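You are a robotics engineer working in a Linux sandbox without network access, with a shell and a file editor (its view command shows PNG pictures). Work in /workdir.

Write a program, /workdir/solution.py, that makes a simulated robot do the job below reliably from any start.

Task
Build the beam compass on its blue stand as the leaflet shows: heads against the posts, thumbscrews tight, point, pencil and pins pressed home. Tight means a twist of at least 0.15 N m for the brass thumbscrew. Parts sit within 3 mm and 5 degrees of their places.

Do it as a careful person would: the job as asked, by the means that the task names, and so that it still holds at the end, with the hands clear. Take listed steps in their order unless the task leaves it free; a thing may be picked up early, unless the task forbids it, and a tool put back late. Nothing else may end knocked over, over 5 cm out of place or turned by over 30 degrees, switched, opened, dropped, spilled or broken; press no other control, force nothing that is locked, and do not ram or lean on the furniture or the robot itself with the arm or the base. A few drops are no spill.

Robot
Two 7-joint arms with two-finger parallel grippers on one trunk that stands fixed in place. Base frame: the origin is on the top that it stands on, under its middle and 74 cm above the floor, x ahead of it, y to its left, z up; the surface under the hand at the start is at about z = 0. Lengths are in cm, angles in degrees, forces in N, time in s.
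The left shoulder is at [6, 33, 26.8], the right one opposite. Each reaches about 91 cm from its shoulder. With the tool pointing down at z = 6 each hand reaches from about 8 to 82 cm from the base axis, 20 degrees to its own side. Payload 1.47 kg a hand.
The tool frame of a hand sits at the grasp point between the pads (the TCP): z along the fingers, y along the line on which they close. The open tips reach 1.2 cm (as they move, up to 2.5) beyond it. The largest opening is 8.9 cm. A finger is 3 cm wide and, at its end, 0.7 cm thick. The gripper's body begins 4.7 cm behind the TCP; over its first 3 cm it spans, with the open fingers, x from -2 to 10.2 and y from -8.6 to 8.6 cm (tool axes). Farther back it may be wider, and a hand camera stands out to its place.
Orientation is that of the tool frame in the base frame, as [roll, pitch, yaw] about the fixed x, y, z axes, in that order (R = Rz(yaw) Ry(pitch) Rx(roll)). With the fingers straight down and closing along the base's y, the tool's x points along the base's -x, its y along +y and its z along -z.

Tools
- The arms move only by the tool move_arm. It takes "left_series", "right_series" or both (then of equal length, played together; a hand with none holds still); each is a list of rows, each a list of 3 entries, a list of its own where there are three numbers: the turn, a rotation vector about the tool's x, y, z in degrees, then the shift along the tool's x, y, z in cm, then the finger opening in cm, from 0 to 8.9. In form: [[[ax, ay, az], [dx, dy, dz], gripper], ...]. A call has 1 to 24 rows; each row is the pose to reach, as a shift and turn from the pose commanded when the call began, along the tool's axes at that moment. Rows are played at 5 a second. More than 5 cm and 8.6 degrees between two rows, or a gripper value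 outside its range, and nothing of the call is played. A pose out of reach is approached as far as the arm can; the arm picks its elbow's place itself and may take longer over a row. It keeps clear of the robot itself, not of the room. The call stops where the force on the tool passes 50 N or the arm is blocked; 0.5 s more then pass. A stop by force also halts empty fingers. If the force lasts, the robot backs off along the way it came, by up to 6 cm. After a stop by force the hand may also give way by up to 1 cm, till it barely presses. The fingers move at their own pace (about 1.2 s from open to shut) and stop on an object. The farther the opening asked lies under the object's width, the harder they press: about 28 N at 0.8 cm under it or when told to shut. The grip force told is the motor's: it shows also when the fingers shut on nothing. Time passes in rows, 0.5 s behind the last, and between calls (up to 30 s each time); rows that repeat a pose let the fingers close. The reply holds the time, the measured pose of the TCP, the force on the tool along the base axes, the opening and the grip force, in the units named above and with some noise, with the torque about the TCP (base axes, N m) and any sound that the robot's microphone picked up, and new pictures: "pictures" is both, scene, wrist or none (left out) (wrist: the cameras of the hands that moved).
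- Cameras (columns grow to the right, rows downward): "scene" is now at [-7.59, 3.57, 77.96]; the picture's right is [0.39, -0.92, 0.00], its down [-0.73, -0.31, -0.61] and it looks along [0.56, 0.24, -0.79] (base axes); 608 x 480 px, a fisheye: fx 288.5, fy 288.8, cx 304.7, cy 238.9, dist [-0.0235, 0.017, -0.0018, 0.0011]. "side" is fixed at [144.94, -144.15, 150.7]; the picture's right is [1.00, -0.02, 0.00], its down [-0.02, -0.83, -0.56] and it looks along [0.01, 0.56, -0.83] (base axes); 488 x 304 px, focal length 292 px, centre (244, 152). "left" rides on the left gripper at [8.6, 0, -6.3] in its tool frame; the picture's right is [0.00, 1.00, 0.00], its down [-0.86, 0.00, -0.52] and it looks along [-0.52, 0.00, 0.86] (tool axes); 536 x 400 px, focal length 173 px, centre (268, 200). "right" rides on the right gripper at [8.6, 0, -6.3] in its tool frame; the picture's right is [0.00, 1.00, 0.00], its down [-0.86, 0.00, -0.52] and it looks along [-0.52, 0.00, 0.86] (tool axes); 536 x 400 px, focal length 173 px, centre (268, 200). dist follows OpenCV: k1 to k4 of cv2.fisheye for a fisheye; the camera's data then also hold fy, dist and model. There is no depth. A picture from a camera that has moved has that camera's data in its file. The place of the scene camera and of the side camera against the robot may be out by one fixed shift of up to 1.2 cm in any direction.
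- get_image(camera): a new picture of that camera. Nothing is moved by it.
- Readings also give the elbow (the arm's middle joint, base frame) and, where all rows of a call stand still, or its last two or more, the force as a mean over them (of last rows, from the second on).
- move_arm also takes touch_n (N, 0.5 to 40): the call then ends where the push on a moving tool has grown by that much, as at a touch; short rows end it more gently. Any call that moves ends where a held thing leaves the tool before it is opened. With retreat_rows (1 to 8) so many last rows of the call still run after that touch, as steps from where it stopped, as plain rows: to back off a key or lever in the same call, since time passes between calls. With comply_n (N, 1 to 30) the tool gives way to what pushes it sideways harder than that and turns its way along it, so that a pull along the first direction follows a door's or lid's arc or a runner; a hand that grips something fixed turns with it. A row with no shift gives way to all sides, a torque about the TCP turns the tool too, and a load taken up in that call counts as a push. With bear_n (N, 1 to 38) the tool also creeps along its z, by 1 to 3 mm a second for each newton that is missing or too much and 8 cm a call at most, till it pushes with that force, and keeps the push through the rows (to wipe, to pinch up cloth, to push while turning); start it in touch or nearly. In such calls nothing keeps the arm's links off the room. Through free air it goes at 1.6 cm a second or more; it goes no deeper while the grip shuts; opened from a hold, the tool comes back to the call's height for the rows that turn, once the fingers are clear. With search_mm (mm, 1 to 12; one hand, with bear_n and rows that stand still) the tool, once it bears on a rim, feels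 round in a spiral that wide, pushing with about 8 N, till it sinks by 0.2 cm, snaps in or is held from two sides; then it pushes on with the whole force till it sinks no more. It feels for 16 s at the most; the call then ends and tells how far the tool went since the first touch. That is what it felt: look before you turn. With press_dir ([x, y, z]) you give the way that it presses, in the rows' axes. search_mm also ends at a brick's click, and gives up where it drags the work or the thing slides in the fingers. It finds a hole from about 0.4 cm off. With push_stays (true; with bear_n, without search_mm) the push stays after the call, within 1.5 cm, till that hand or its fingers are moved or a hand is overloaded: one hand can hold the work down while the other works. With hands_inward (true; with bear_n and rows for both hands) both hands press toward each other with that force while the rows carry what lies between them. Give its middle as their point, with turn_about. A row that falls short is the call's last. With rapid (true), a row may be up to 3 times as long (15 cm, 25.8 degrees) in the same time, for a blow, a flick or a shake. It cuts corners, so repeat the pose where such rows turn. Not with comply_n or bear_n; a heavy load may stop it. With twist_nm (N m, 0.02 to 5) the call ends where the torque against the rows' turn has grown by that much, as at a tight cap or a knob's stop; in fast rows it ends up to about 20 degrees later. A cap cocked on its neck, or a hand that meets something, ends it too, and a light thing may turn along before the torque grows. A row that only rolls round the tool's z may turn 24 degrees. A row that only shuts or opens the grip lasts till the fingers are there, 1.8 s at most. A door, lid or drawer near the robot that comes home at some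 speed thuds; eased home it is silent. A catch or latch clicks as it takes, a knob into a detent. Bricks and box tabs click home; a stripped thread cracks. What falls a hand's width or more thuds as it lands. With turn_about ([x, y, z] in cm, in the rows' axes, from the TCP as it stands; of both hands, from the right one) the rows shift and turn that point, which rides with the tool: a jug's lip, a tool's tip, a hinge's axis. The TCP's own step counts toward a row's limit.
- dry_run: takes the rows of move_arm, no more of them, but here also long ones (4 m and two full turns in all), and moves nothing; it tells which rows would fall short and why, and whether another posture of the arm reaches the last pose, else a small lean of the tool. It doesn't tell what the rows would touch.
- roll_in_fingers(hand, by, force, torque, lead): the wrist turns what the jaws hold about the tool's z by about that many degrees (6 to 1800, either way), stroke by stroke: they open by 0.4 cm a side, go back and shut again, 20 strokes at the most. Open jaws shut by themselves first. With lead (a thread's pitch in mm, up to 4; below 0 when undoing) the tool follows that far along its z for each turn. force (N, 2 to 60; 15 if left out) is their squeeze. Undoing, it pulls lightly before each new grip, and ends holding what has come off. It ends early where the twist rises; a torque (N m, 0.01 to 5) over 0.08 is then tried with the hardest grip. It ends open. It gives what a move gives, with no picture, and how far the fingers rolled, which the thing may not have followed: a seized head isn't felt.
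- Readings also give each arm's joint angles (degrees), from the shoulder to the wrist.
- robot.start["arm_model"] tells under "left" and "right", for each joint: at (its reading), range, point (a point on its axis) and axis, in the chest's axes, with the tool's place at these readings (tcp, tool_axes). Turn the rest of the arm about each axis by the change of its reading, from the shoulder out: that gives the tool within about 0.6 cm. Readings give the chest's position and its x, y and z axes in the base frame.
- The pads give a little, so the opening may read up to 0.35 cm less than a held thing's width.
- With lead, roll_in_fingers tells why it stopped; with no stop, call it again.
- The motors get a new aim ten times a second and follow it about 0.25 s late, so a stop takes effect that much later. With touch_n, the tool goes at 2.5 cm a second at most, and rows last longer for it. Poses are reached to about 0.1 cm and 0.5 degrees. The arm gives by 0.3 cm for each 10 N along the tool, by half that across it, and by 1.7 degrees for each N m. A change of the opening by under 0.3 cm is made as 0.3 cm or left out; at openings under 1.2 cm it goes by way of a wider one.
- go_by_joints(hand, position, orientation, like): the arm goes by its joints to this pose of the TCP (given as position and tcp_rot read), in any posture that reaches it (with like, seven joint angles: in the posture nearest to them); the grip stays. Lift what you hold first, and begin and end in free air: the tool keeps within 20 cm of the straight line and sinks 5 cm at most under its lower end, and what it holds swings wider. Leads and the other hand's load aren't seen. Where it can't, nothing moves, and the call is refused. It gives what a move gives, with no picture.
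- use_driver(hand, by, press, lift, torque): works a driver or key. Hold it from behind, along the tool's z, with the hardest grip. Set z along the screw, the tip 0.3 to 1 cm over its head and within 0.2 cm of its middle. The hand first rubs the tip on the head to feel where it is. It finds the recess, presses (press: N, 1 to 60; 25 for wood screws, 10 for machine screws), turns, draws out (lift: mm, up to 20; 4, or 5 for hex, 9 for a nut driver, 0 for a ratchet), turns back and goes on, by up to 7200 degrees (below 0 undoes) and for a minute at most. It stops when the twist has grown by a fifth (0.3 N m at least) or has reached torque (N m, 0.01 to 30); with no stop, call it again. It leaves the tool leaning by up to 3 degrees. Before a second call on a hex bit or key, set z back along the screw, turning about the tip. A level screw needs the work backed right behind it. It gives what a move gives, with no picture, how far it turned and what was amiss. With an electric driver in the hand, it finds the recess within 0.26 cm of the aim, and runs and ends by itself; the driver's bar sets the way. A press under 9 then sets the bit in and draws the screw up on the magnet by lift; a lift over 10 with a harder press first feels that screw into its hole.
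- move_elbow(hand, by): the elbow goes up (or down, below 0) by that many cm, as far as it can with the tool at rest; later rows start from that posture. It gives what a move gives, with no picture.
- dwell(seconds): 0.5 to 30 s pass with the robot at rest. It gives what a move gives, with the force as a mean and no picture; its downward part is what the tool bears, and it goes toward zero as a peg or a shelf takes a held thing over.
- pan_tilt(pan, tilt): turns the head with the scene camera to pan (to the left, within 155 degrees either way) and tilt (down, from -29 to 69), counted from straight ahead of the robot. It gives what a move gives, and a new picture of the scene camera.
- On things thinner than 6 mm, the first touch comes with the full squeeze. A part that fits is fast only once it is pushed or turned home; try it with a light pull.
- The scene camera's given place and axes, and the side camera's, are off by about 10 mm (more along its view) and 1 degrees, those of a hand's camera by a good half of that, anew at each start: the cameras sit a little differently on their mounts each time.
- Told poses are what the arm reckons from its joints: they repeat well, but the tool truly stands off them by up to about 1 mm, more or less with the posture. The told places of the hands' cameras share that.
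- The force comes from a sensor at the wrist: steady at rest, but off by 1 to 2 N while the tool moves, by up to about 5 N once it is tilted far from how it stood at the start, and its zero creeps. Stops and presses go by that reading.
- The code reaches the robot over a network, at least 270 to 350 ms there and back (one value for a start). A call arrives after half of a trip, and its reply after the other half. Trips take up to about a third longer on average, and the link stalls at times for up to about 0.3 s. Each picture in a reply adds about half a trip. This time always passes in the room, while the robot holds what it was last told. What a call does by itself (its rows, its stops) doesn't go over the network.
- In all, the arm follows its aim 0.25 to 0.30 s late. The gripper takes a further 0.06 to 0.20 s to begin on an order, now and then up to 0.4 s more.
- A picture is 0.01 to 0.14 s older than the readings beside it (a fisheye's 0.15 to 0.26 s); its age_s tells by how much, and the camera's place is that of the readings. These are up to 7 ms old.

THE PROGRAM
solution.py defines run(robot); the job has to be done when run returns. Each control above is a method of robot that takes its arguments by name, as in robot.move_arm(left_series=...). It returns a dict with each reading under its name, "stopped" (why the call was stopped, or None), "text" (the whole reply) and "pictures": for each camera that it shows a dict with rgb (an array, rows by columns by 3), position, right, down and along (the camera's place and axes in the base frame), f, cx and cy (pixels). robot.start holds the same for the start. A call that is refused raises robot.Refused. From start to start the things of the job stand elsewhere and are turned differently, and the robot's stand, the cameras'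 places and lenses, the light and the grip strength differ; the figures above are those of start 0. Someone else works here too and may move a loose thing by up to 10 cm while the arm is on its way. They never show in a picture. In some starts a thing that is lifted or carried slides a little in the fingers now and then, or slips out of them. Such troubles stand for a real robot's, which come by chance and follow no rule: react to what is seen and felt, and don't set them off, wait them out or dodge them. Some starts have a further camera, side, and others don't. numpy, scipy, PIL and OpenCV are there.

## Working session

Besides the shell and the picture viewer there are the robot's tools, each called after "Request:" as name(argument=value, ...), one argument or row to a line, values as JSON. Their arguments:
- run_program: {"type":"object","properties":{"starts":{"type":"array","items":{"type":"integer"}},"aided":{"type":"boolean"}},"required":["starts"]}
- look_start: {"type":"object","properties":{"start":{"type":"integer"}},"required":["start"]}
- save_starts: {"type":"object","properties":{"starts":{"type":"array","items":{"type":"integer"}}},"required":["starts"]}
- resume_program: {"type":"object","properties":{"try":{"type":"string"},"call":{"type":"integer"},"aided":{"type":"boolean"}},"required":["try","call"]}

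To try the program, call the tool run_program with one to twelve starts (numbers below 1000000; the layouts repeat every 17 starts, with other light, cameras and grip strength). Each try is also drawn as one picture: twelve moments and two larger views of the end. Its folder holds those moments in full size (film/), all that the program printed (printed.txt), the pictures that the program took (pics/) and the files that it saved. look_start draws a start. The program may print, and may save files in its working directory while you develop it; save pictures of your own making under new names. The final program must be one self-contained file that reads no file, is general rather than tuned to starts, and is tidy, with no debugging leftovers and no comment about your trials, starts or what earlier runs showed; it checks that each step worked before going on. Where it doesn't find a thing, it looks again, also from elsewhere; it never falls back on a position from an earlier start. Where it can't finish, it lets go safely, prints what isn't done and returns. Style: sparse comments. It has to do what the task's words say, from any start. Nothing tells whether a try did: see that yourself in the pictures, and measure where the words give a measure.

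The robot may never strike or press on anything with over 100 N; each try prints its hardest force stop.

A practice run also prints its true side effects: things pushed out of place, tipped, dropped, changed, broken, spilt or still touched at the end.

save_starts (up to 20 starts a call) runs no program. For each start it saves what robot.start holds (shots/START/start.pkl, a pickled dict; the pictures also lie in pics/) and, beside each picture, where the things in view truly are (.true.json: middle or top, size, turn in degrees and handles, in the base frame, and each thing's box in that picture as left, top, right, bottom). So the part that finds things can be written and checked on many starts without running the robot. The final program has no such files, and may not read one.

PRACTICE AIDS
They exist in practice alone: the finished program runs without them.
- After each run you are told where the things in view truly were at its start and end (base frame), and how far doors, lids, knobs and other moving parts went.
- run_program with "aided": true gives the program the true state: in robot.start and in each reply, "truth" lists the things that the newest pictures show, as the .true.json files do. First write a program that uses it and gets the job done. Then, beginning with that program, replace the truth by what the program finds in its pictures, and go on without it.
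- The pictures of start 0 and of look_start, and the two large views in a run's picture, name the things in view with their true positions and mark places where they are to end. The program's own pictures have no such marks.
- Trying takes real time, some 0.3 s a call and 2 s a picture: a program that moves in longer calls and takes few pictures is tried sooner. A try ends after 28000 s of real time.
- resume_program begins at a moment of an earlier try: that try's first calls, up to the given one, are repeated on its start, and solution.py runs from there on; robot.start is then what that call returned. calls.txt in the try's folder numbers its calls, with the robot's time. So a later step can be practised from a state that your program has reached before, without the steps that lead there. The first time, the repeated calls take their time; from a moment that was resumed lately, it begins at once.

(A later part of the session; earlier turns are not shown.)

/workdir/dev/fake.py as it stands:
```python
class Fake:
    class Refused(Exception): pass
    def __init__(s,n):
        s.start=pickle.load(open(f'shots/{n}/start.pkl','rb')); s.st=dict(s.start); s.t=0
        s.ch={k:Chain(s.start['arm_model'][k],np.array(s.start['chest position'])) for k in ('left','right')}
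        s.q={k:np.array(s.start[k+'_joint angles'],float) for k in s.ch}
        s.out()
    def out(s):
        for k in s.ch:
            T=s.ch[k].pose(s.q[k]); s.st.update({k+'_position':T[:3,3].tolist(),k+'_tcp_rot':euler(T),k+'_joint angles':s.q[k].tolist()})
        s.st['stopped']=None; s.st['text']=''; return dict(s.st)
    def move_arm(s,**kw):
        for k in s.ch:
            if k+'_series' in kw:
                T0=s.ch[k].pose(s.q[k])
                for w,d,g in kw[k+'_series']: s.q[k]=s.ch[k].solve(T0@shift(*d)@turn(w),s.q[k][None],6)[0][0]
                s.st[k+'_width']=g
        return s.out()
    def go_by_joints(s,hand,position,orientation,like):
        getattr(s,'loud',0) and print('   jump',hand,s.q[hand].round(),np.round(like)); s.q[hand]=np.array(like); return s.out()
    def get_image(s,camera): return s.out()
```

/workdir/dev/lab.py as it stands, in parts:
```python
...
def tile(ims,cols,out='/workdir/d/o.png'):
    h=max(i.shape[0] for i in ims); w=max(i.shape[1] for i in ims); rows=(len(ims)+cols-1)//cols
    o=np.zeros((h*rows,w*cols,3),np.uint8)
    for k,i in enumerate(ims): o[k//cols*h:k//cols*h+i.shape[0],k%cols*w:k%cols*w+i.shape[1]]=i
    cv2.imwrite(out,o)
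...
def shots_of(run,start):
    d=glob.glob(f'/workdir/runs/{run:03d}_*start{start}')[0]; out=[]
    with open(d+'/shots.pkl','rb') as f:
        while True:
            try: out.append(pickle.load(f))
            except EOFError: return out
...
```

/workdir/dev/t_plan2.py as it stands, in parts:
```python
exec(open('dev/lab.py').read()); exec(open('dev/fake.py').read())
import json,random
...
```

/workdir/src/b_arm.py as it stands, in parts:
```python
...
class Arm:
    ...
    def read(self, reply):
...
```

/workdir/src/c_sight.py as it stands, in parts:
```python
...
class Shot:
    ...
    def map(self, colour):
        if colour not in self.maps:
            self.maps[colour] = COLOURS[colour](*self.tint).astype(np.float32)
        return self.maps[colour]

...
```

```bash
cd /workdir && dev/tr.sh 052_start6 'press the right pin' 2>/dev/null | head -5; cat dev/tr.sh; awk '/^== step/{p=0} /^== step press the right pin/{p=1} p' runs/052_start6/trace.txt | cut -c1-260 | grep -v '^   shot' | head -70
```

```text
== step press the right pin t=1277 cpu 103 real 2269
 shot 92 r t=1298 press>insert>fetch>find>close_ups>look
 shot 93 r t=1302 press>insert>fetch>find>close_ups>look
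 sight 0.59 0.59 0.28 0.28 stop pin [ 41.81 -40.85 1.56 -120.35 -14.19 -119.99] m=0.59 [92, 93] err [-0.03 -0. 0.06] tilt 90
 plan fetch the right pin 1.0s cost 33 ('pick', ([ 44.15, -40.29, 3.58]), ([179.99, 0.17, 13.43]), 'put z', ([0.01, 1. , 0. ]), 'x', ([ 0.01, -0. , 1. ]), 'grip', ([2.1, 0. , 2.4]))
#!/bin/bash
# tr.sh run_start from to
awk "/^== step $2/{p=1;print;next} /^== step/{p=0} p" runs/$1/trace.txt | sed -e "s/'touch_n'/t/; s/'comply_n'/c/; s/'bear_n'/b/; s/array//g; s/  */ /g" | cut -c1-${3:-190}
== step press the right pin t=1277 cpu 103 real 2269
      sight 0.59 0.59 0.28 0.28 stop pin [  41.81  -40.85    1.56 -120.35  -14.19 -119.99] m=0.59 [92, 93] err [-0.03 -0.    0.06] tilt 90
   plan fetch the right pin 1.0s cost 33 ('pick', array([ 44.15, -40.29,   3.58]), array([179.99,   0.17,  13.43]), 'put z', array([0.01, 1.  , 0.  ]), 'x', array([ 0.01, -0.  ,  1.  ]), 'grip', array([2.1, 0. , 2.4]))
      confirm d=[-0.01 -0.03 -0.  ] stop pin [  41.8   -40.9     1.48 -120.07  -14.62 -119.78] m=0.58 [94] err [-0.04 -0.03 -0.02] tilt 90
      r grasp {'touch_n': 5} off [-0.   -0.   -0.01] at [ 44.14 -40.32   4.57] F [0.2 0.1 0.1] w 2.39   
      r grasp {'touch_n': 5} off [-0.03 -0.   -0.  ] at [ 44.11 -40.32   3.58] F [0.4 0.3 0. ] w 2.39   
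      confirm d=[-0.   -0.01  0.  ] stop pin [  41.8   -40.92    1.48 -119.6   -15.3  -119.46] m=0.41 [94, 95] err [-0.04 -0.04 -0.02] tilt 90
      l touch {'touch_n': 3} off [0.03 0.06 0.65] at [39.15  6.76 10.93] F [-0.1 -0.2  1.1] w 0.0  TOUCH 
      felt -0.05 holding
      l holding {'bear_n': 15, 'push_stays': True, 'comply_n': 1} off [-0.02 -0.02 -0.03] at [39.13  6.74 10.9 ] F [ 0.4 -1.6 12.5] w 0.0   
      check_grip d=[0.01 0.   0.  ] stop pin [ 41.94 -17.82  12.97  -0.09   0.44 -90.5 ] m=0.32 [97] err [ 0.05  0.08 -0.04] tilt 0
      locate d=[ 0.09 -0.09  0.02] compass stand [39.18 -0.1   0.02 -0.03 -0.03  0.11] m=0.47 [96, 97, 98] err [ 0.08 -0.    0.02] tilt 0
      locate d=[0.09 0.3  0.03] compass stand [39.18 -0.11  0.03 -0.04 -0.03  0.12] m=0.47 [96, 97, 98] err [ 0.08 -0.01  0.03] tilt 0
      locate d=[ 0.09 -0.49  0.01] compass stand [39.18 -0.1   0.01 -0.01 -0.04  0.12] m=0.47 [96, 97, 98] err [0.08 0.   0.01] tilt 0
      locate d=[-0.02 -0.03  0.1 ] beam [39.07 -0.09  6.82  0.39  0.49 -0.08] m=0.55 [96, 97, 98] err [-0.03 -0.09  0.12] tilt 0
      check_grip d=[0.01 0.12 0.11] stop pin [ 38.93 -14.66  10.05  -0.27   0.22 -90.5 ] m=0.34 [98] err [0.03 0.14 0.04] tilt 0
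      r insert {'touch_n': 2.5} off [-0.05  0.02  0.95] at [ 39.   -17.12  10.8 ] F [0.8 0.5 0.2] w 1.15  TOUCH 
      r insert {'bear_n': np.float64(13.7)} off [ 0.03  0.02 -0.03] at [ 39.03 -17.1   10.77] F [ 1.1 -2.7 13.7] w 1.15   
      r insert {'touch_n': 2.5} off [ 0.   -0.03  0.95] at [ 38.9  -17.17  10.8 ] F [0.9 0.6 0.2] w 1.15  TOUCH 
      r insert {'bear_n': np.float64(13.8)} off [-0.02  0.04 -0.03] at [ 38.88 -17.13  10.77] F [ 1.2 -2.  13.5] w 1.15   
      r insert {'touch_n': 2.5} off [0.   0.02 0.94] at [ 39.2  -17.12  10.79] F [0.8 0.7 0.1] w 1.15  TOUCH 
      r insert {'bear_n': np.float64(13.7)} off [-0.02 -0.01 -0.03] at [ 39.18 -17.13  10.76] F [ 0.9 -2.1 13.5] w 1.15   
      r insert {'touch_n': 2.5} off [0.04 0.03 0.93] at [ 39.01 -16.98  10.78] F [ 0.8  0.5 -0.2] w 1.15  TOUCH 
      r insert {'bear_n': np.float64(13.8)} off [ 0.    0.04 -0.41] at [ 39.01 -16.94  10.37] F [ 2.7  0.  12.7] w 1.15   
      r go {} off [-0.07  0.24 -0.02] at [ 38.92 -17.04  11.23] F [0.7 0.7 0. ] w 1.15 stopped in row 2 (left hand): the force on the tool passed its limit at 50 N (the readings are from after the stop); the commanded  
!! the right pin: the right hand was stopped: stopped in row 2 (left hand): the force on the tool passed its limit at 50 N (the readings are from after the stop); the commanded pose is now the measured one
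      r lay {'touch_n': 3} off [-0.02  0.02 -0.03] at [ 43.97 -40.31   4.95] F [0.2 0.3 0.3] w 1.15   
      r lay {'touch_n': 3} off [-0.01 -0.03  0.31] at [ 43.98 -40.36   3.52] F [0.3 0.  0.8] w 1.15  TOUCH 
      sight 0.61 0.29 0.24 0.22 stop pin [  41.76  -41.06    1.28 -120.06  -14.43 -120.  ] m=0.61 [99, 100] err [ 0.02 -0.1  -0.22] tilt 90
      sight 0.59 0.59 0.27 0.26 stop pin [  41.73  -40.98    1.52 -119.17  -15.55 -119.64] m=0.59 [101, 102] err [-0.02 -0.    0.03] tilt 90
   plan fetch the right pin 2.1s cost 44 ('pick', array([ 44.04, -40.37,   3.59]), array([179.93,  -0.22,  14.8 ]), 'put z', array([0.01, 1.  , 0.01]), 'x', array([ 0.01, -0.01,  1.  ]), 'grip', array([2.1, 0. , 2.4]))
      confirm d=[ 0.01 -0.04 -0.  ] stop pin [  41.74  -41.03    1.48 -118.72  -16.27 -119.25] m=0.57 [103] err [-0.01 -0.04 -0.02] tilt 90
      r grasp {'touch_n': 5} off [ 0.01  0.02 -0.01] at [ 44.04 -40.37   4.58] F [0.3 0.4 0.1] w 2.35   
      r grasp {'touch_n': 5} off [ 0.   -0.01 -0.01] at [ 44.04 -40.4    3.58] F [0.2 0.4 0.1] w 2.35   
      confirm d=[-0.    0.01 -0.  ] stop pin [  41.74  -41.03    1.47 -118.32  -16.79 -119.02] m=0.40 [103, 104] err [-0.02 -0.03 -0.02] tilt 90
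      l touch {'touch_n': 3} off [ 0.03 -0.01  0.64] at [39.2   6.61 10.92] F [0.5 0.  1.2] w 0.0  TOUCH 
      felt -0.06 holding
      l holding {'bear_n': 15, 'push_stays': True, 'comply_n': 1} off [-0.02 -0.03 -0.03] at [39.18  6.58 10.89] F [ 0.9 -0.9 13.4] w 0.0   
      check_grip d=[0.04 0.01 0.01] stop pin [ 42.02 -17.95  12.88   0.1    0.68 -90.5 ] m=0.26 [106] err [ 0.02 -0.06 -0.03] tilt 0
      locate d=[-0.03  0.07 -0.13] compass stand [39.1  -0.   -0.12  0.18  0.07 -0.36] m=0.45 [105, 106, 107] err [ 0.    0.08 -0.13] tilt 0
      locate d=[-0.03  0.46 -0.12] compass stand [39.1  -0.01 -0.12  0.16  0.07 -0.36] m=0.45 [105, 106, 107] err [ 0.    0.07 -0.12] tilt 0
      locate d=[-0.03 -0.33 -0.13] compass stand [39.1   0.   -0.13  0.19  0.07 -0.37] m=0.45 [105, 106, 107] err [ 0.    0.08 -0.13] tilt 0
      locate d=[ 0.08 -0.02  0.11] beam [39.06 -0.01  6.69  0.37  0.5  -0.48] m=0.59 [105, 106, 107] err [-0.03  0.08 -0.01] tilt 0
      check_grip d=[-0.01  0.01  0.  ] stop pin [ 38.88 -14.86   9.87   0.13   0.6  -90.4 ] m=0.33 [107] err [-0.01  0.04 -0.04] tilt 0
      r insert {'touch_n': 2.5} off [0.04 0.02 0.83] at [ 38.96 -16.92  10.82] F [0.3 0.5 0. ] w 1.15  TOUCH 
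      r insert {'bear_n': np.float64(13.7)} off [-0.01 -0.06 -0.39] at [ 38.95 -16.98  10.43] F [ 1.3 -3.  14.8] w 1.15   
      locate d=[-0.02 -0.04 -0.05] compass stand [39.08 -0.05 -0.05 -0.04 -0.05 -0.4 ] m=0.54 [108, 109] err [-0.02  0.05 -0.05] tilt 0
      locate d=[-0.02  0.36 -0.05] compass stand [39.08 -0.05 -0.05 -0.04 -0.05 -0.4 ] m=0.54 [108, 109] err [-0.02  0.05 -0.05] tilt 0
      locate d=[-0.02 -0.44 -0.06] compass stand [39.08 -0.05 -0.06 -0.04 -0.04 -0.4 ] m=0.54 [108, 109] err [-0.02  0.05 -0.06] tilt 0
      locate d=[0.02 0.08 0.04] beam [39.06  0.02  6.68  0.26  0.54 -0.41] m=0.49 [108, 109] err [-0.03  0.02 -0.02] tilt 2
      inspect d=[ 0.05 -0.04  0.03] stop pin [ 39.02 -14.81   8.11   0.94   0.51  -0.41] m=0.58 [108, 109] err [0.03 0.07 0.  ] tilt 2
      inspect d=[ 0.05 -0.03  0.16] stop pin [ 39.02 -14.8    8.09   0.92   0.52  -0.41] m=0.58 [108, 109] err [ 0.03  0.08 -0.02] tilt 2
      inspect d=[ 0.05 -0.01  0.49] stop pin [ 39.02 -14.78   8.05   0.87   0.51  -0.41] m=0.57 [108, 109] err [ 0.03  0.1  -0.06] tilt 2
      r touch {'touch_n': 3} off [-0.01  0.04  1.22] at [ 39.03 -14.81  12.74] F [0.1 0.7 1.3] w 0.0  TOUCH 
      felt 0.52 feel
      l touch {'touch_n': 3} off [-0.05 -0.01  0.64] at [39.08  6.64 10.92] F [ 0.3 -0.6  1.3] w 0.0  TOUCH 
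      felt -0.06 holding
      l holding {'bear_n': 15, 'push_stays': True, 'comply_n': 1} off [ 0.   -0.03 -0.02] at [39.08  6.61 10.9 ] F [-0.4 -0.5 15.5] w 0.0   
      r press {'touch_n': 14, 'comply_n': 1} off [0.14 0.1  2.62] at [ 39.18 -14.75  12.74] F [-0.3 -0.2  1.7] w 0.0  TOUCH 
      r press {'touch_n': 22, 'comply_n': 1} off [0.08 0.05 2.59] at [ 39.12 -14.8   12.71] F [-0.5 -0.4  1.9] w 0.0  TOUCH 
      HEARD snap
      r press {'touch_n': 30, 'comply_n': 1} off [0.03 0.1  2.1 ] at [ 39.07 -14.75  12.22] F [-0.9 -1.2  3.6] w 0.0  TOUCH snap
      locate d=[ 0.04 -0.02 -0.06] compass stand [39.12 -0.07 -0.06 -0.03 -0.01 -0.34] m=0.60 [110, 111] err [ 0.02  0.03 -0.06] tilt 0
      locate d=[ 0.05  0.38 -0.06] compass stand [39.13 -0.07 -0.06 -0.03 -0.01 -0.35] m=0.60 [110, 111] err [ 0.02  0.03 -0.06] tilt 0
      locate d=[ 0.04 -0.41 -0.07] compass stand [39.12 -0.07 -0.07 -0.02 -0.   -0.35] m=0.60 [110, 111] err [ 0.02  0.03 -0.07] tilt 0
      locate d=[0.   0.01 0.04] beam [39.11  0.01  6.68  0.06  0.57 -0.29] m=0.55 [110, 111] err [ 0.02  0.   -0.02] tilt 2
      inspect d=[ 0.03 -0.06 -0.47] stop pin [ 39.06 -14.85   7.62   0.4    0.95  -0.29] m=0.54 [110, 111] err [-0.02 -0.06  0.01] tilt 2
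      inspect d=[ 0.03 -0.05 -0.39] stop pin [ 39.07 -14.84   7.6    0.4    0.9   -0.29] m=0.54 [110, 111] err [-0.02 -0.05 -0.01] tilt 2
      inspect d=[ 0.03 -0.03 -0.06] stop pin [ 39.07 -14.82   7.55   0.29   0.77  -0.29] m=0.54 [110, 111] err [-0.01 -0.03 -0.06] tilt 2
      r touch {'touch_n': 3} off [-0.02  0.05  0.66] at [ 39.08 -14.82  12.23] F [0.  0.7 1.4] w 0.0  TOUCH 
```

```bash
cd /workdir && for s in 6 7 8 9 10 12 13 15 16 28 31 20; do echo "--- $s"; awk '/^== step/{p=0} /^== step press the (right|left) pin/{p=1} p' runs/052_start$s/trace.txt | grep -E "insert \{|!!|== step|felt .* feel" | sed -e "s/'touch_n'/t/; s/'bear_n'/b/; s/np.float64//; s/  */ /g" | cut -c1-120 | head -40; done
```

```text
--- 6
== step press the right pin t=1277 cpu 103 real 2269
 r insert {t: 2.5} off [-0.05 0.02 0.95] at [ 39. -17.12 10.8 ] F [0.8 0.5 0.2] w 1.15 TOUCH 
 r insert {b: (13.7)} off [ 0.03 0.02 -0.03] at [ 39.03 -17.1 10.77] F [ 1.1 -2.7 13.7] w 1.15 
 r insert {t: 2.5} off [ 0. -0.03 0.95] at [ 38.9 -17.17 10.8 ] F [0.9 0.6 0.2] w 1.15 TOUCH 
 r insert {b: (13.8)} off [-0.02 0.04 -0.03] at [ 38.88 -17.13 10.77] F [ 1.2 -2. 13.5] w 1.15 
 r insert {t: 2.5} off [0. 0.02 0.94] at [ 39.2 -17.12 10.79] F [0.8 0.7 0.1] w 1.15 TOUCH 
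 r insert {b: (13.7)} off [-0.02 -0.01 -0.03] at [ 39.18 -17.13 10.76] F [ 0.9 -2.1 13.5] w 1.15 
 r insert {t: 2.5} off [0.04 0.03 0.93] at [ 39.01 -16.98 10.78] F [ 0.8 0.5 -0.2] w 1.15 TOUCH 
 r insert {b: (13.8)} off [ 0. 0.04 -0.41] at [ 39.01 -16.94 10.37] F [ 2.7 0. 12.7] w 1.15 
!! the right pin: the right hand was stopped: stopped in row 2 (left hand): the force on the tool passed its limit at 50
 r insert {t: 2.5} off [0.04 0.02 0.83] at [ 38.96 -16.92 10.82] F [0.3 0.5 0. ] w 1.15 TOUCH 
 r insert {b: (13.7)} off [-0.01 -0.06 -0.39] at [ 38.95 -16.98 10.43] F [ 1.3 -3. 14.8] w 1.15 
 felt 0.52 feel
 felt -0.04 feel
== step press the left pin t=1550 cpu 119 real 2714
 l insert {t: 2.5} off [ 0.04 -0. 0.69] at [40.29 16.54 10.82] F [-0.6 -0.7 0.3] w 1.15 TOUCH 
 l insert {b: (13.8)} off [ 0.01 0. -0.29] at [40.3 16.54 10.53] F [-1.7 2.4 12.1] w 1.15 
 felt 0.42 feel
 felt -0.14 feel
!! The compass is built.
--- 7
== step press the right pin t=1287 cpu 103 real 2333
 r insert {t: 2.5} off [0.01 0.04 0.82] at [ 39.05 -16.9 10.85] F [-0.2 0.3 -1. ] w 1.15 TOUCH 
 r insert {b: (13.3)} off [-0.03 0. -0.38] at [ 39.02 -16.9 10.47] F [ 0.3 -3.3 13.1] w 1.15 
 felt 0.50 feel
 felt -0.04 feel
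== step press the left pin t=1442 cpu 110 real 2568
 l insert {t: 2.5} off [-0.05 -0.09 0.64] at [39.98 16.64 10.75] F [-2.6 -1.1 -2. ] w 1.15 TOUCH 
 l insert {b: (12.1)} off [ 0.05 -0. -0.34] at [40.03 16.64 10.41] F [-4.1 2.9 11.5] w 1.15 
 felt 0.33 feel
 felt -0.12 feel
!! The compass is built.
--- 8
== step press the right pin t=1428 cpu 157 real 2587
 r insert {t: 2.5} off [0. 0.06 0.59] at [ 39.02 -16.92 10.72] F [ 0.2 -1.2 -1.2] w 1.15 TOUCH 
 r insert {b: (13.3)} off [ 0.01 -0.04 -0.33] at [ 39.03 -16.96 10.39] F [-0.8 -5.2 12.5] w 1.15 
 felt 0.42 feel
 felt -0.02 feel
== step press the left pin t=1566 cpu 164 real 2801
 l insert {t: 2.5} off [-0.03 0.02 0.71] at [40.13 16.69 10.79] F [-0.1 -0.4 0.5] w 1.15 TOUCH 
 l insert {b: (14.2)} off [ 0.02 -0.02 -0.02] at [40.15 16.67 10.77] F [-1.5 3.1 14.2] w 1.15 
 l insert {t: 2.5} off [ 0.06 -0.14 0.69] at [40.07 16.53 10.77] F [ 0.4 -0.6 -0.1] w 1.15 TOUCH 
 l insert {b: (14.0)} off [-0.02 0.07 -0.38] at [40.05 16.6 10.39] F [ 1.4 -0.3 13.5] w 1.15 
 felt 0.49 feel
 felt -0.07 feel
!! The compass is built.
--- 9
== step press the right pin t=1267 cpu 115 real 2158
!! the right pin: the fingers did not close on it
 r insert {t: 2.5} off [-0.01 0.02 0.8 ] at [ 38.97 -12.05 10.75] F [-0.8 0.1 1.3] w 1.16 TOUCH 
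 r insert {b: (14.9)} off [-0.01 -0.02 -0.02] at [ 38.96 -12.07 10.73] F [ 0.6 -3.1 15.7] w 1.16 
 r insert {t: 2.5} off [-0.07 0. 0.81] at [ 38.76 -12.07 10.76] F [-0.6 0.2 1.6] w 1.16 TOUCH 
 r insert {b: (15.1)} off [-0.02 -0.02 -0.03] at [ 38.74 -12.09 10.73] F [ 0.5 -3.2 15.8] w 1.16 
 r insert {t: 2.5} off [0.04 0.05 0.79] at [ 39.17 -12.02 10.74] F [-0.5 0.2 1.5] w 1.16 TOUCH 
 r insert {b: (15.1)} off [-0.02 -0.01 -0.02] at [ 39.15 -12.03 10.72] F [ 0.7 -2.3 13.2] w 1.16 
 r insert {t: 2.5} off [0.04 0.02 0.8 ] at [ 38.94 -11.92 10.75] F [-0.6 0.2 1.1] w 1.16 TOUCH 
 r insert {b: (15.3)} off [-0.04 0. -0.45] at [ 38.9 -11.92 10.3 ] F [ 0.4 -3.2 14.6] w 1.16 
 felt 0.49 feel
 felt -0.08 feel
== step press the left pin t=1480 cpu 129 real 2472
 l insert {t: 2.5} off [-0.03 -0.13 0.6 ] at [39.06 21.89 10.71] F [ 0.8 -2.9 0.6] w 1.16 TOUCH 
 l insert {b: (14.7)} off [ 0.02 0.02 -0.38] at [39.08 21.91 10.33] F [ 0. -0.2 13.1] w 1.16 
 felt 0.44 feel
 felt 0.01 feel
!! The compass is built.
--- 10
== step press the right pin t=1173 cpu 72 real 2102
!! the right pin: the fingers did not close on it
 r insert {t: 2.5} off [-0.05 0.05 0.54] at [ 38.95 -11.98 10.58] F [0. 2.6 3.6] w 1.19 TOUCH 
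 r insert {b: (17.3)} off [-0.02 -0.02 -0.29] at [ 38.93 -12. 10.29] F [ 0.7 0.5 16.8] w 1.19 
 felt 0.32 feel
 felt -0.10 feel
== step press the left pin t=1372 cpu 86 real 2398
 l insert {t: 2.5} off [-0.01 -0.06 0.79] at [38.92 21.91 10.83] F [ 0. -0.6 0.2] w 1.16 TOUCH 
 l insert {b: (14.1)} off [ 0.01 0.04 -0.4 ] at [38.93 21.95 10.43] F [-1.2 3.4 14.9] w 1.16 
 felt 0.45 feel
 felt 0.03 feel
!! The compass is built.
--- 12
== step press the right pin t=1276 cpu 91 real 2235
!! the right pin: it has slid in the fingers
 r insert {t: 2.5} off [-0. -0.02 0.71] at [ 39.15 -21.93 10.64] F [-1.4 1.3 -3.6] w 1.17 TOUCH 
 r insert {b: (11.0)} off [-0.03 -0.01 -0.31] at [ 39.12 -21.94 10.33] F [-1.6 -2.4 11.2] w 1.17 
 felt 0.48 feel
 felt 0.02 feel
== step press the left pin t=1523 cpu 109 real 2574
 l insert {t: 2.5} off [-0.08 -0.07 0.68] at [40.04 11.74 10.77] F [ 0.2 -2.6 -1.2] w 1.17 TOUCH 
 l insert {b: (12.2)} off [ 0.05 0.02 -0.35] at [40.09 11.76 10.42] F [-0.4 0. 11.6] w 1.17 
 felt 0.46 feel
 felt -0.06 feel
!! The compass is built.
--- 13
== step press the right pin t=1150 cpu 79 real 2052
 r insert {t: 2.5} off [0.07 0.01 0.63] at [ 40.08 -21.68 10.77] F [ 0.6 -0.1 0.4] w 1.16 TOUCH 
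 r insert {b: (13.8)} off [ 0.01 -0.02 -0.21] at [ 40.09 -21.7 10.56] F [-0.5 -3.2 13.1] w 1.16 
 felt -0.69 feel
!! the right pin: it is not in its hole
!! the right pin: it lies where the fingers do not get at it
!! the right pin: it lies where the fingers do not get at it
!! the right pin: it lies where the fingers do not get at it
!! the right pin: it lies where the fingers do not get at it
!! the right pin: it lies where the fingers do not get at it
!! the right pin: it lies where the fingers do not get at it
!! Not mounted: the right pin, the left pin
--- 15
== step press the right pin t=1227 cpu 76 real 2189
 r insert {t: 2.5} off [-0.04 -0.04 0.81] at [ 38.91 -12.06 10.8 ] F [-0.4 -0.1 -0.7] w 1.15 TOUCH 
 r insert {b: (13.0)} off [ 0.04 0.04 -0.39] at [ 38.95 -12.02 10.41] F [ 1.1 -1.2 13.2] w 1.15 
 felt 0.68 feel
 felt 0.11 feel
== step press the left pin t=1375 cpu 83 real 2420
 l insert {t: 2.5} off [-0.02 -0.05 0.64] at [40.08 21.55 10.72] F [ 1.7 -1. 1.6] w 1.15 TOUCH 
 l insert {b: (15.6)} off [ 0. 0.01 -0.33] at [40.08 21.56 10.39] F [ 2.4 -0.3 13.6] w 1.15 
 felt 0.47 feel
 felt -0.09 feel
!! The compass is built.
--- 16
== step press the right pin t=1166 cpu 69 real 2098
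 r insert {t: 2.5} off [-0.01 0.03 0.68] at [ 38.95 -21.98 10.76] F [1.7 1.1 1.1] w 1.17 TOUCH 
 r insert {b: (14.9)} off [ 0.02 0. -0.47] at [ 38.97 -21.98 10.29] F [ 2.2 -2.7 13.8] w 1.17 
 felt 0.39 feel
 felt -0.03 feel
== step press the left pin t=1318 cpu 76 real 2332
 l insert {t: 2.5} off [-0.02 0.03 0.67] at [40.04 11.8 10.77] F [-2.8 -1.8 2.1] w 1.17 TOUCH 
 l insert {b: (15.5)} off [ 0.02 -0.01 -0.03] at [40.06 11.79 10.74] F [-3.3 1.6 15. ] w 1.17 
 l insert {t: 2.5} off [0.06 0.03 0.66] at [39.97 11.8 10.76] F [-2.5 -1.7 1.6] w 1.17 TOUCH 
 l insert {b: (15.5)} off [ 0. -0. -0.03] at [39.97 11.8 10.73] F [-1.8 1.5 15.1] w 1.17 
 l insert {t: 2.5} off [ 0.01 -0.03 0.68] at [40.22 11.74 10.78] F [-2.6 -1.8 1.6] w 1.17 TOUCH 
 l insert {b: (15.4)} off [ 0.02 0.01 -0.03] at [40.24 11.75 10.75] F [-3.3 1.9 15.6] w 1.17 
 l insert {t: 2.5} off [-0.01 -0.02 0.67] at [39.98 11.88 10.77] F [-2.6 -2.2 1.9] w 1.17 TOUCH 
 l insert {b: (15.3)} off [ 0.01 -0. -0.03] at [39.99 11.88 10.74] F [-3.6 2.5 17.2] w 1.17 
 l insert {t: 2.5} off [-0.01 -0.04 0.66] at [39.98 11.6 10.76] F [-2.9 -2.8 1.3] w 1.17 TOUCH 
 l insert {b: (15.1)} off [ 0. 0.04 -0.53] at [39.98 11.64 10.23] F [-2.4 -0.5 15.8] w 1.17 
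 felt 0.37 feel
 felt -0.02 feel
!! The compass is built.
--- 28
== step press the right pin t=1294 cpu 125 real 2270
 r insert {t: 2.5} off [ 0.01 -0.05 0.88] at [ 38.96 -22.04 10.9 ] F [-0.6 -2.1 0.7] w 1.16 TOUCH 
 r insert {b: (14.6)} off [ 0. -0.03 -0.49] at [ 38.96 -22.07 10.41] F [-0.7 -6.2 14.2] w 1.16 
 felt 0.41 feel
 felt -0.02 feel
== step press the left pin t=1435 cpu 132 real 2478
 l insert {t: 2.5} off [ 0.01 -0.02 0.78] at [40.24 11.69 10.9 ] F [ 1.2 -1.5 -1.2] w 1.16 TOUCH 
 l insert {b: (12.5)} off [ 0.02 -0.01 -0.03] at [40.26 11.68 10.87] F [ 0.1 2.3 12.5] w 1.16 
 l insert {t: 2.5} off [0.03 0.01 0.78] at [40.11 11.72 10.9 ] F [ 1.2 -1.4 -0.9] w 1.16 TOUCH 
 l insert {b: (12.5)} off [ 0.02 0. -0.03] at [40.13 11.72 10.87] F [ 0.3 1.9 12. ] w 1.16 
 l insert {t: 2.5} off [-0.01 0.07 0.76] at [40.37 11.78 10.88] F [ 1.1 -1.3 -1. ] w 1.16 TOUCH 
 l insert {b: (12.7)} off [ 0.03 -0.04 -0.02] at [40.4 11.74 10.86] F [ 0.4 2.1 12.2] w 1.16 
 l insert {t: 2.5} off [ 0.01 -0.03 0.8 ] at [40.17 11.81 10.92] F [ 1.3 -1.6 -1.1] w 1.16 TOUCH 
 l insert {b: (12.5)} off [ 0.02 -0.01 -0.03] at [40.19 11.8 10.89] F [ 0.3 2.3 12.6] w 1.16 
 l insert {t: 2.5} off [-0.03 -0.09 0.7 ] at [40.13 11.49 10.82] F [ 0.9 -2.1 -1.2] w 1.16 TOUCH 
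 l insert {b: (12.6)} off [ 0.01 0.03 -0.34] at [40.14 11.52 10.48] F [ 0.4 0.3 13.4] w 1.16 
 felt 0.43 feel
 felt -0.07 feel
!! The compass is built.
--- 31
== step press the right pin t=1361 cpu 136 real 2279
 r insert {t: 2.5} off [-0. -0.07 0.86] at [ 39.02 -11.87 10.89] F [-0.1 -0.2 1.7] w 1.16 TOUCH 
 r insert {b: (15.9)} off [-0.01 -0.02 -0.43] at [ 39.01 -11.89 10.46] F [ 0.9 -5.2 15.4] w 1.16 
 felt 0.31 feel
 felt -0.16 feel
== step press the left pin t=1508 cpu 142 real 2496
 l insert {t: 2.5} off [-0.02 -0.02 0.63] at [39.99 21.63 10.67] F [-1.5 0.4 -0.9] w 1.16 TOUCH 
 l insert {b: (14.2)} off [ 0.04 0.02 -0.36] at [40.03 21.65 10.31] F [-2.3 3.9 13.1] w 1.16 
 felt 0.41 feel
 felt -0.04 feel
!! The compass is built.
--- 20
== step press the right pin t=1232 cpu 72 real 2291
 r insert {t: 2.5} off [-0.01 0.08 0.7 ] at [ 38.95 -17.01 10.75] F [ 1.3 2.4 -1.5] w 1.17 TOUCH 
 r insert {b: (13.2)} off [-0.03 -0.02 -0.78] at [ 38.92 -17.03 9.97] F [ 1.4 0. 10.3] w 1.17 
 felt -0.05 feel
 felt -0.14 feel
== step press the left pin t=1367 cpu 79 real 2488
 l insert {t: 2.5} off [-0.04 -0.04 0.81] at [40.05 16.5 10.81] F [-0.9 4.5 0.8] w 1.17 TOUCH 
 l insert {b: (14.7)} off [ 0.04 0.01 -0.23] at [40.09 16.51 10.58] F [-1.8 7.9 14.2] w 1.17 
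 l insert {t: 2.5} off [0.01 0.04 0.89] at [39.95 16.58 10.89] F [-0.7 4.6 0.5] w 1.17 TOUCH 
 l insert {b: (14.4)} off [ 0.01 -0. -0.03] at [39.96 16.58 10.86] F [-2. 8.1 14.1] w 1.17 
 l insert {t: 2.5} off [0.03 0.01 0.88] at [40.27 16.55 10.88] F [-0.9 4.6 0.8] w 1.17 TOUCH 
 l insert {b: (14.5)} off [-0. 0. -0.02] at [40.27 16.55 10.86] F [-1.8 8.2 14.1] w 1.17 
 l insert {t: 2.5} off [0.02 0. 0.87] at [40.04 16.67 10.87] F [-0.7 4.4 1. ] w 1.17 TOUCH 
 l insert {b: (14.2)} off [ 0.02 0.02 -0.02] at [40.06 16.69 10.85] F [-1.5 7.7 14. ] w 1.17 
 l insert {t: 2.5} off [0.07 0.06 0.79] at [40.09 16.47 10.79] F [0.1 4.6 0.6] w 1.17 TOUCH 
 l insert {b: (14.3)} off [ 0.01 0.02 -0.21] at [40.1 16.49 10.58] F [ 0.2 8.1 13.8] w 1.17 
 l insert {t: 2.5} off [ 0. -0.02 0.87] at [40.17 16.65 10.87] F [-0.7 4.6 0.8] w 1.17 TOUCH 
 l insert {b: (14.5)} off [-0.06 -0.14 -0.35] at [40.11 16.51 10.52] F [-2.3 6.3 14. ] w 1.17 
 l insert {t: 2.5} off [0. 0.05 1.12] at [40.17 16.46 11.12] F [-1.7 4. -2.2] w 1.17 TOUCH 
!! the left pin: it has slid in the fingers
 l insert {t: 2.5} off [-0. -0.09 0.87] at [40.15 16.45 10.83] F [-0.4 3.7 0.6] w 1.17 TOUCH 
 l insert {b: (14.6)} off [ 0. 0.02 -0.3 ] at [40.15 16.47 10.53] F [-1. 8. 14.3] w 1.17 
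 l insert {t: 2.5} off [ 0.07 -0.08 0.78] at [40.07 16.46 10.74] F [-0.6 4.4 0.6] w 1.17 TOUCH 
 l insert {b: (14.4)} off [ 0.03 0.03 -0.2 ] at [40.1 16.49 10.54] F [-0.5 5.8 13.8] w 1.17 
 l insert {t: 2.5} off [0.06 0.06 0.9 ] at [40.36 16.6 10.86] F [-0.6 4.5 0.5] w 1.17 TOUCH 
 l insert {b: (14.7)} off [ 0. -0. -0.03] at [40.36 16.6 10.83] F [ 0.4 7.7 14. ] w 1.17 
 l insert {t: 2.5} off [ 0.02 -0.02 0.88] at [40.1 16.65 10.84] F [-0.8 4.6 1.4] w 1.17 TOUCH 
 l insert {b: (14.7)} off [ 0.02 0.01 -0.02] at [40.12 16.66 10.82] F [-1.3 7.6 14.3] w 1.17 
 l insert {t: 2.5} off [0.03 0. 0.8 ] at [40.11 16.41 10.76] F [-0.8 4.5 0.4] w 1.17 TOUCH 
 l insert {b: (14.3)} off [ 0.03 0.02 -0.23] at [40.14 16.43 10.53] F [-2.6 10.7 14.7] w 1.17 
 l insert {t: 2.5} off [ 0. -0.02 0.9 ] at [40.23 16.65 10.86] F [-0.5 4.6 0.5] w 1.17 TOUCH 
 l insert {b: (14.5)} off [ 0.01 -0.01 -0.03] at [40.24 16.64 10.83] F [-1.2 7.6 14.4] w 1.17 
 l insert {t: 2.5} off [-0.06 -0.02 0.86] at [40.17 16.39 10.82] F [-1. 4.9 0.6] w 1.17 TOUCH 
 l insert {b: (14.4)} off [ 0. 0.02 -0.31] at [40.17 16.41 10.51] F [-1.8 8.6 13.9] w 1.17 
 l insert {t: 2.5} off [0.05 0.03 0.87] at [39.98 16.7 10.83] F [-0.3 4.7 0.7] w 1.17 TOUCH 
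 l insert {b: (14.5)} off [ 0.01 -0. -0.03] at [39.99 16.7 10.8 ] F [-1.4 8.6 16.2] w 1.17 
 l insert {t: 2.5} off [ 0. -0.02 0.87] at [39.93 16.39 10.83] F [-0.5 4.5 0.7] w 1.17 TOUCH 
 l insert {b: (14.3)} off [ 0.02 -0.01 -0.03] at [39.95 16.38 10.8 ] F [-1.2 7.7 13.7] w 1.17 
 l insert {t: 2.5} off [-0.03 0.04 0.9 ] at [40.35 16.71 10.85] F [-0.4 4.6 0.8] w 1.17 TOUCH 
 l insert {b: (14.5)} off [ 0.02 -0. -0.02] at [40.37 16.71 10.83] F [-1.2 7.7 13.5] w 1.17 
```

```bash
cd /workdir && cat > dev/t_v.py <<'E'
exec(open('dev/lab.py').read())
run,start=int(sys.argv[1]),int(sys.argv[2]); S=shots_of(run,start); ims=[]
for n in map(int,sys.argv[3:]):
    e=S[n]; im=cv2.imdecode(np.frombuffer(e['pic']['rgb'],np.uint8),1)[...,::-1].copy()
    cv2.putText(im,'%d %s'%(n,e['tag'][-40:]),(3,14),0,.45,(255,255,255),1); ims.append(im)
tile(ims,min(3,len(ims)) if len(ims)!=4 else 2)
E
python3 dev/t_v.py 52 13 95 96 97 98 101 102
```

```text
(no output)
```

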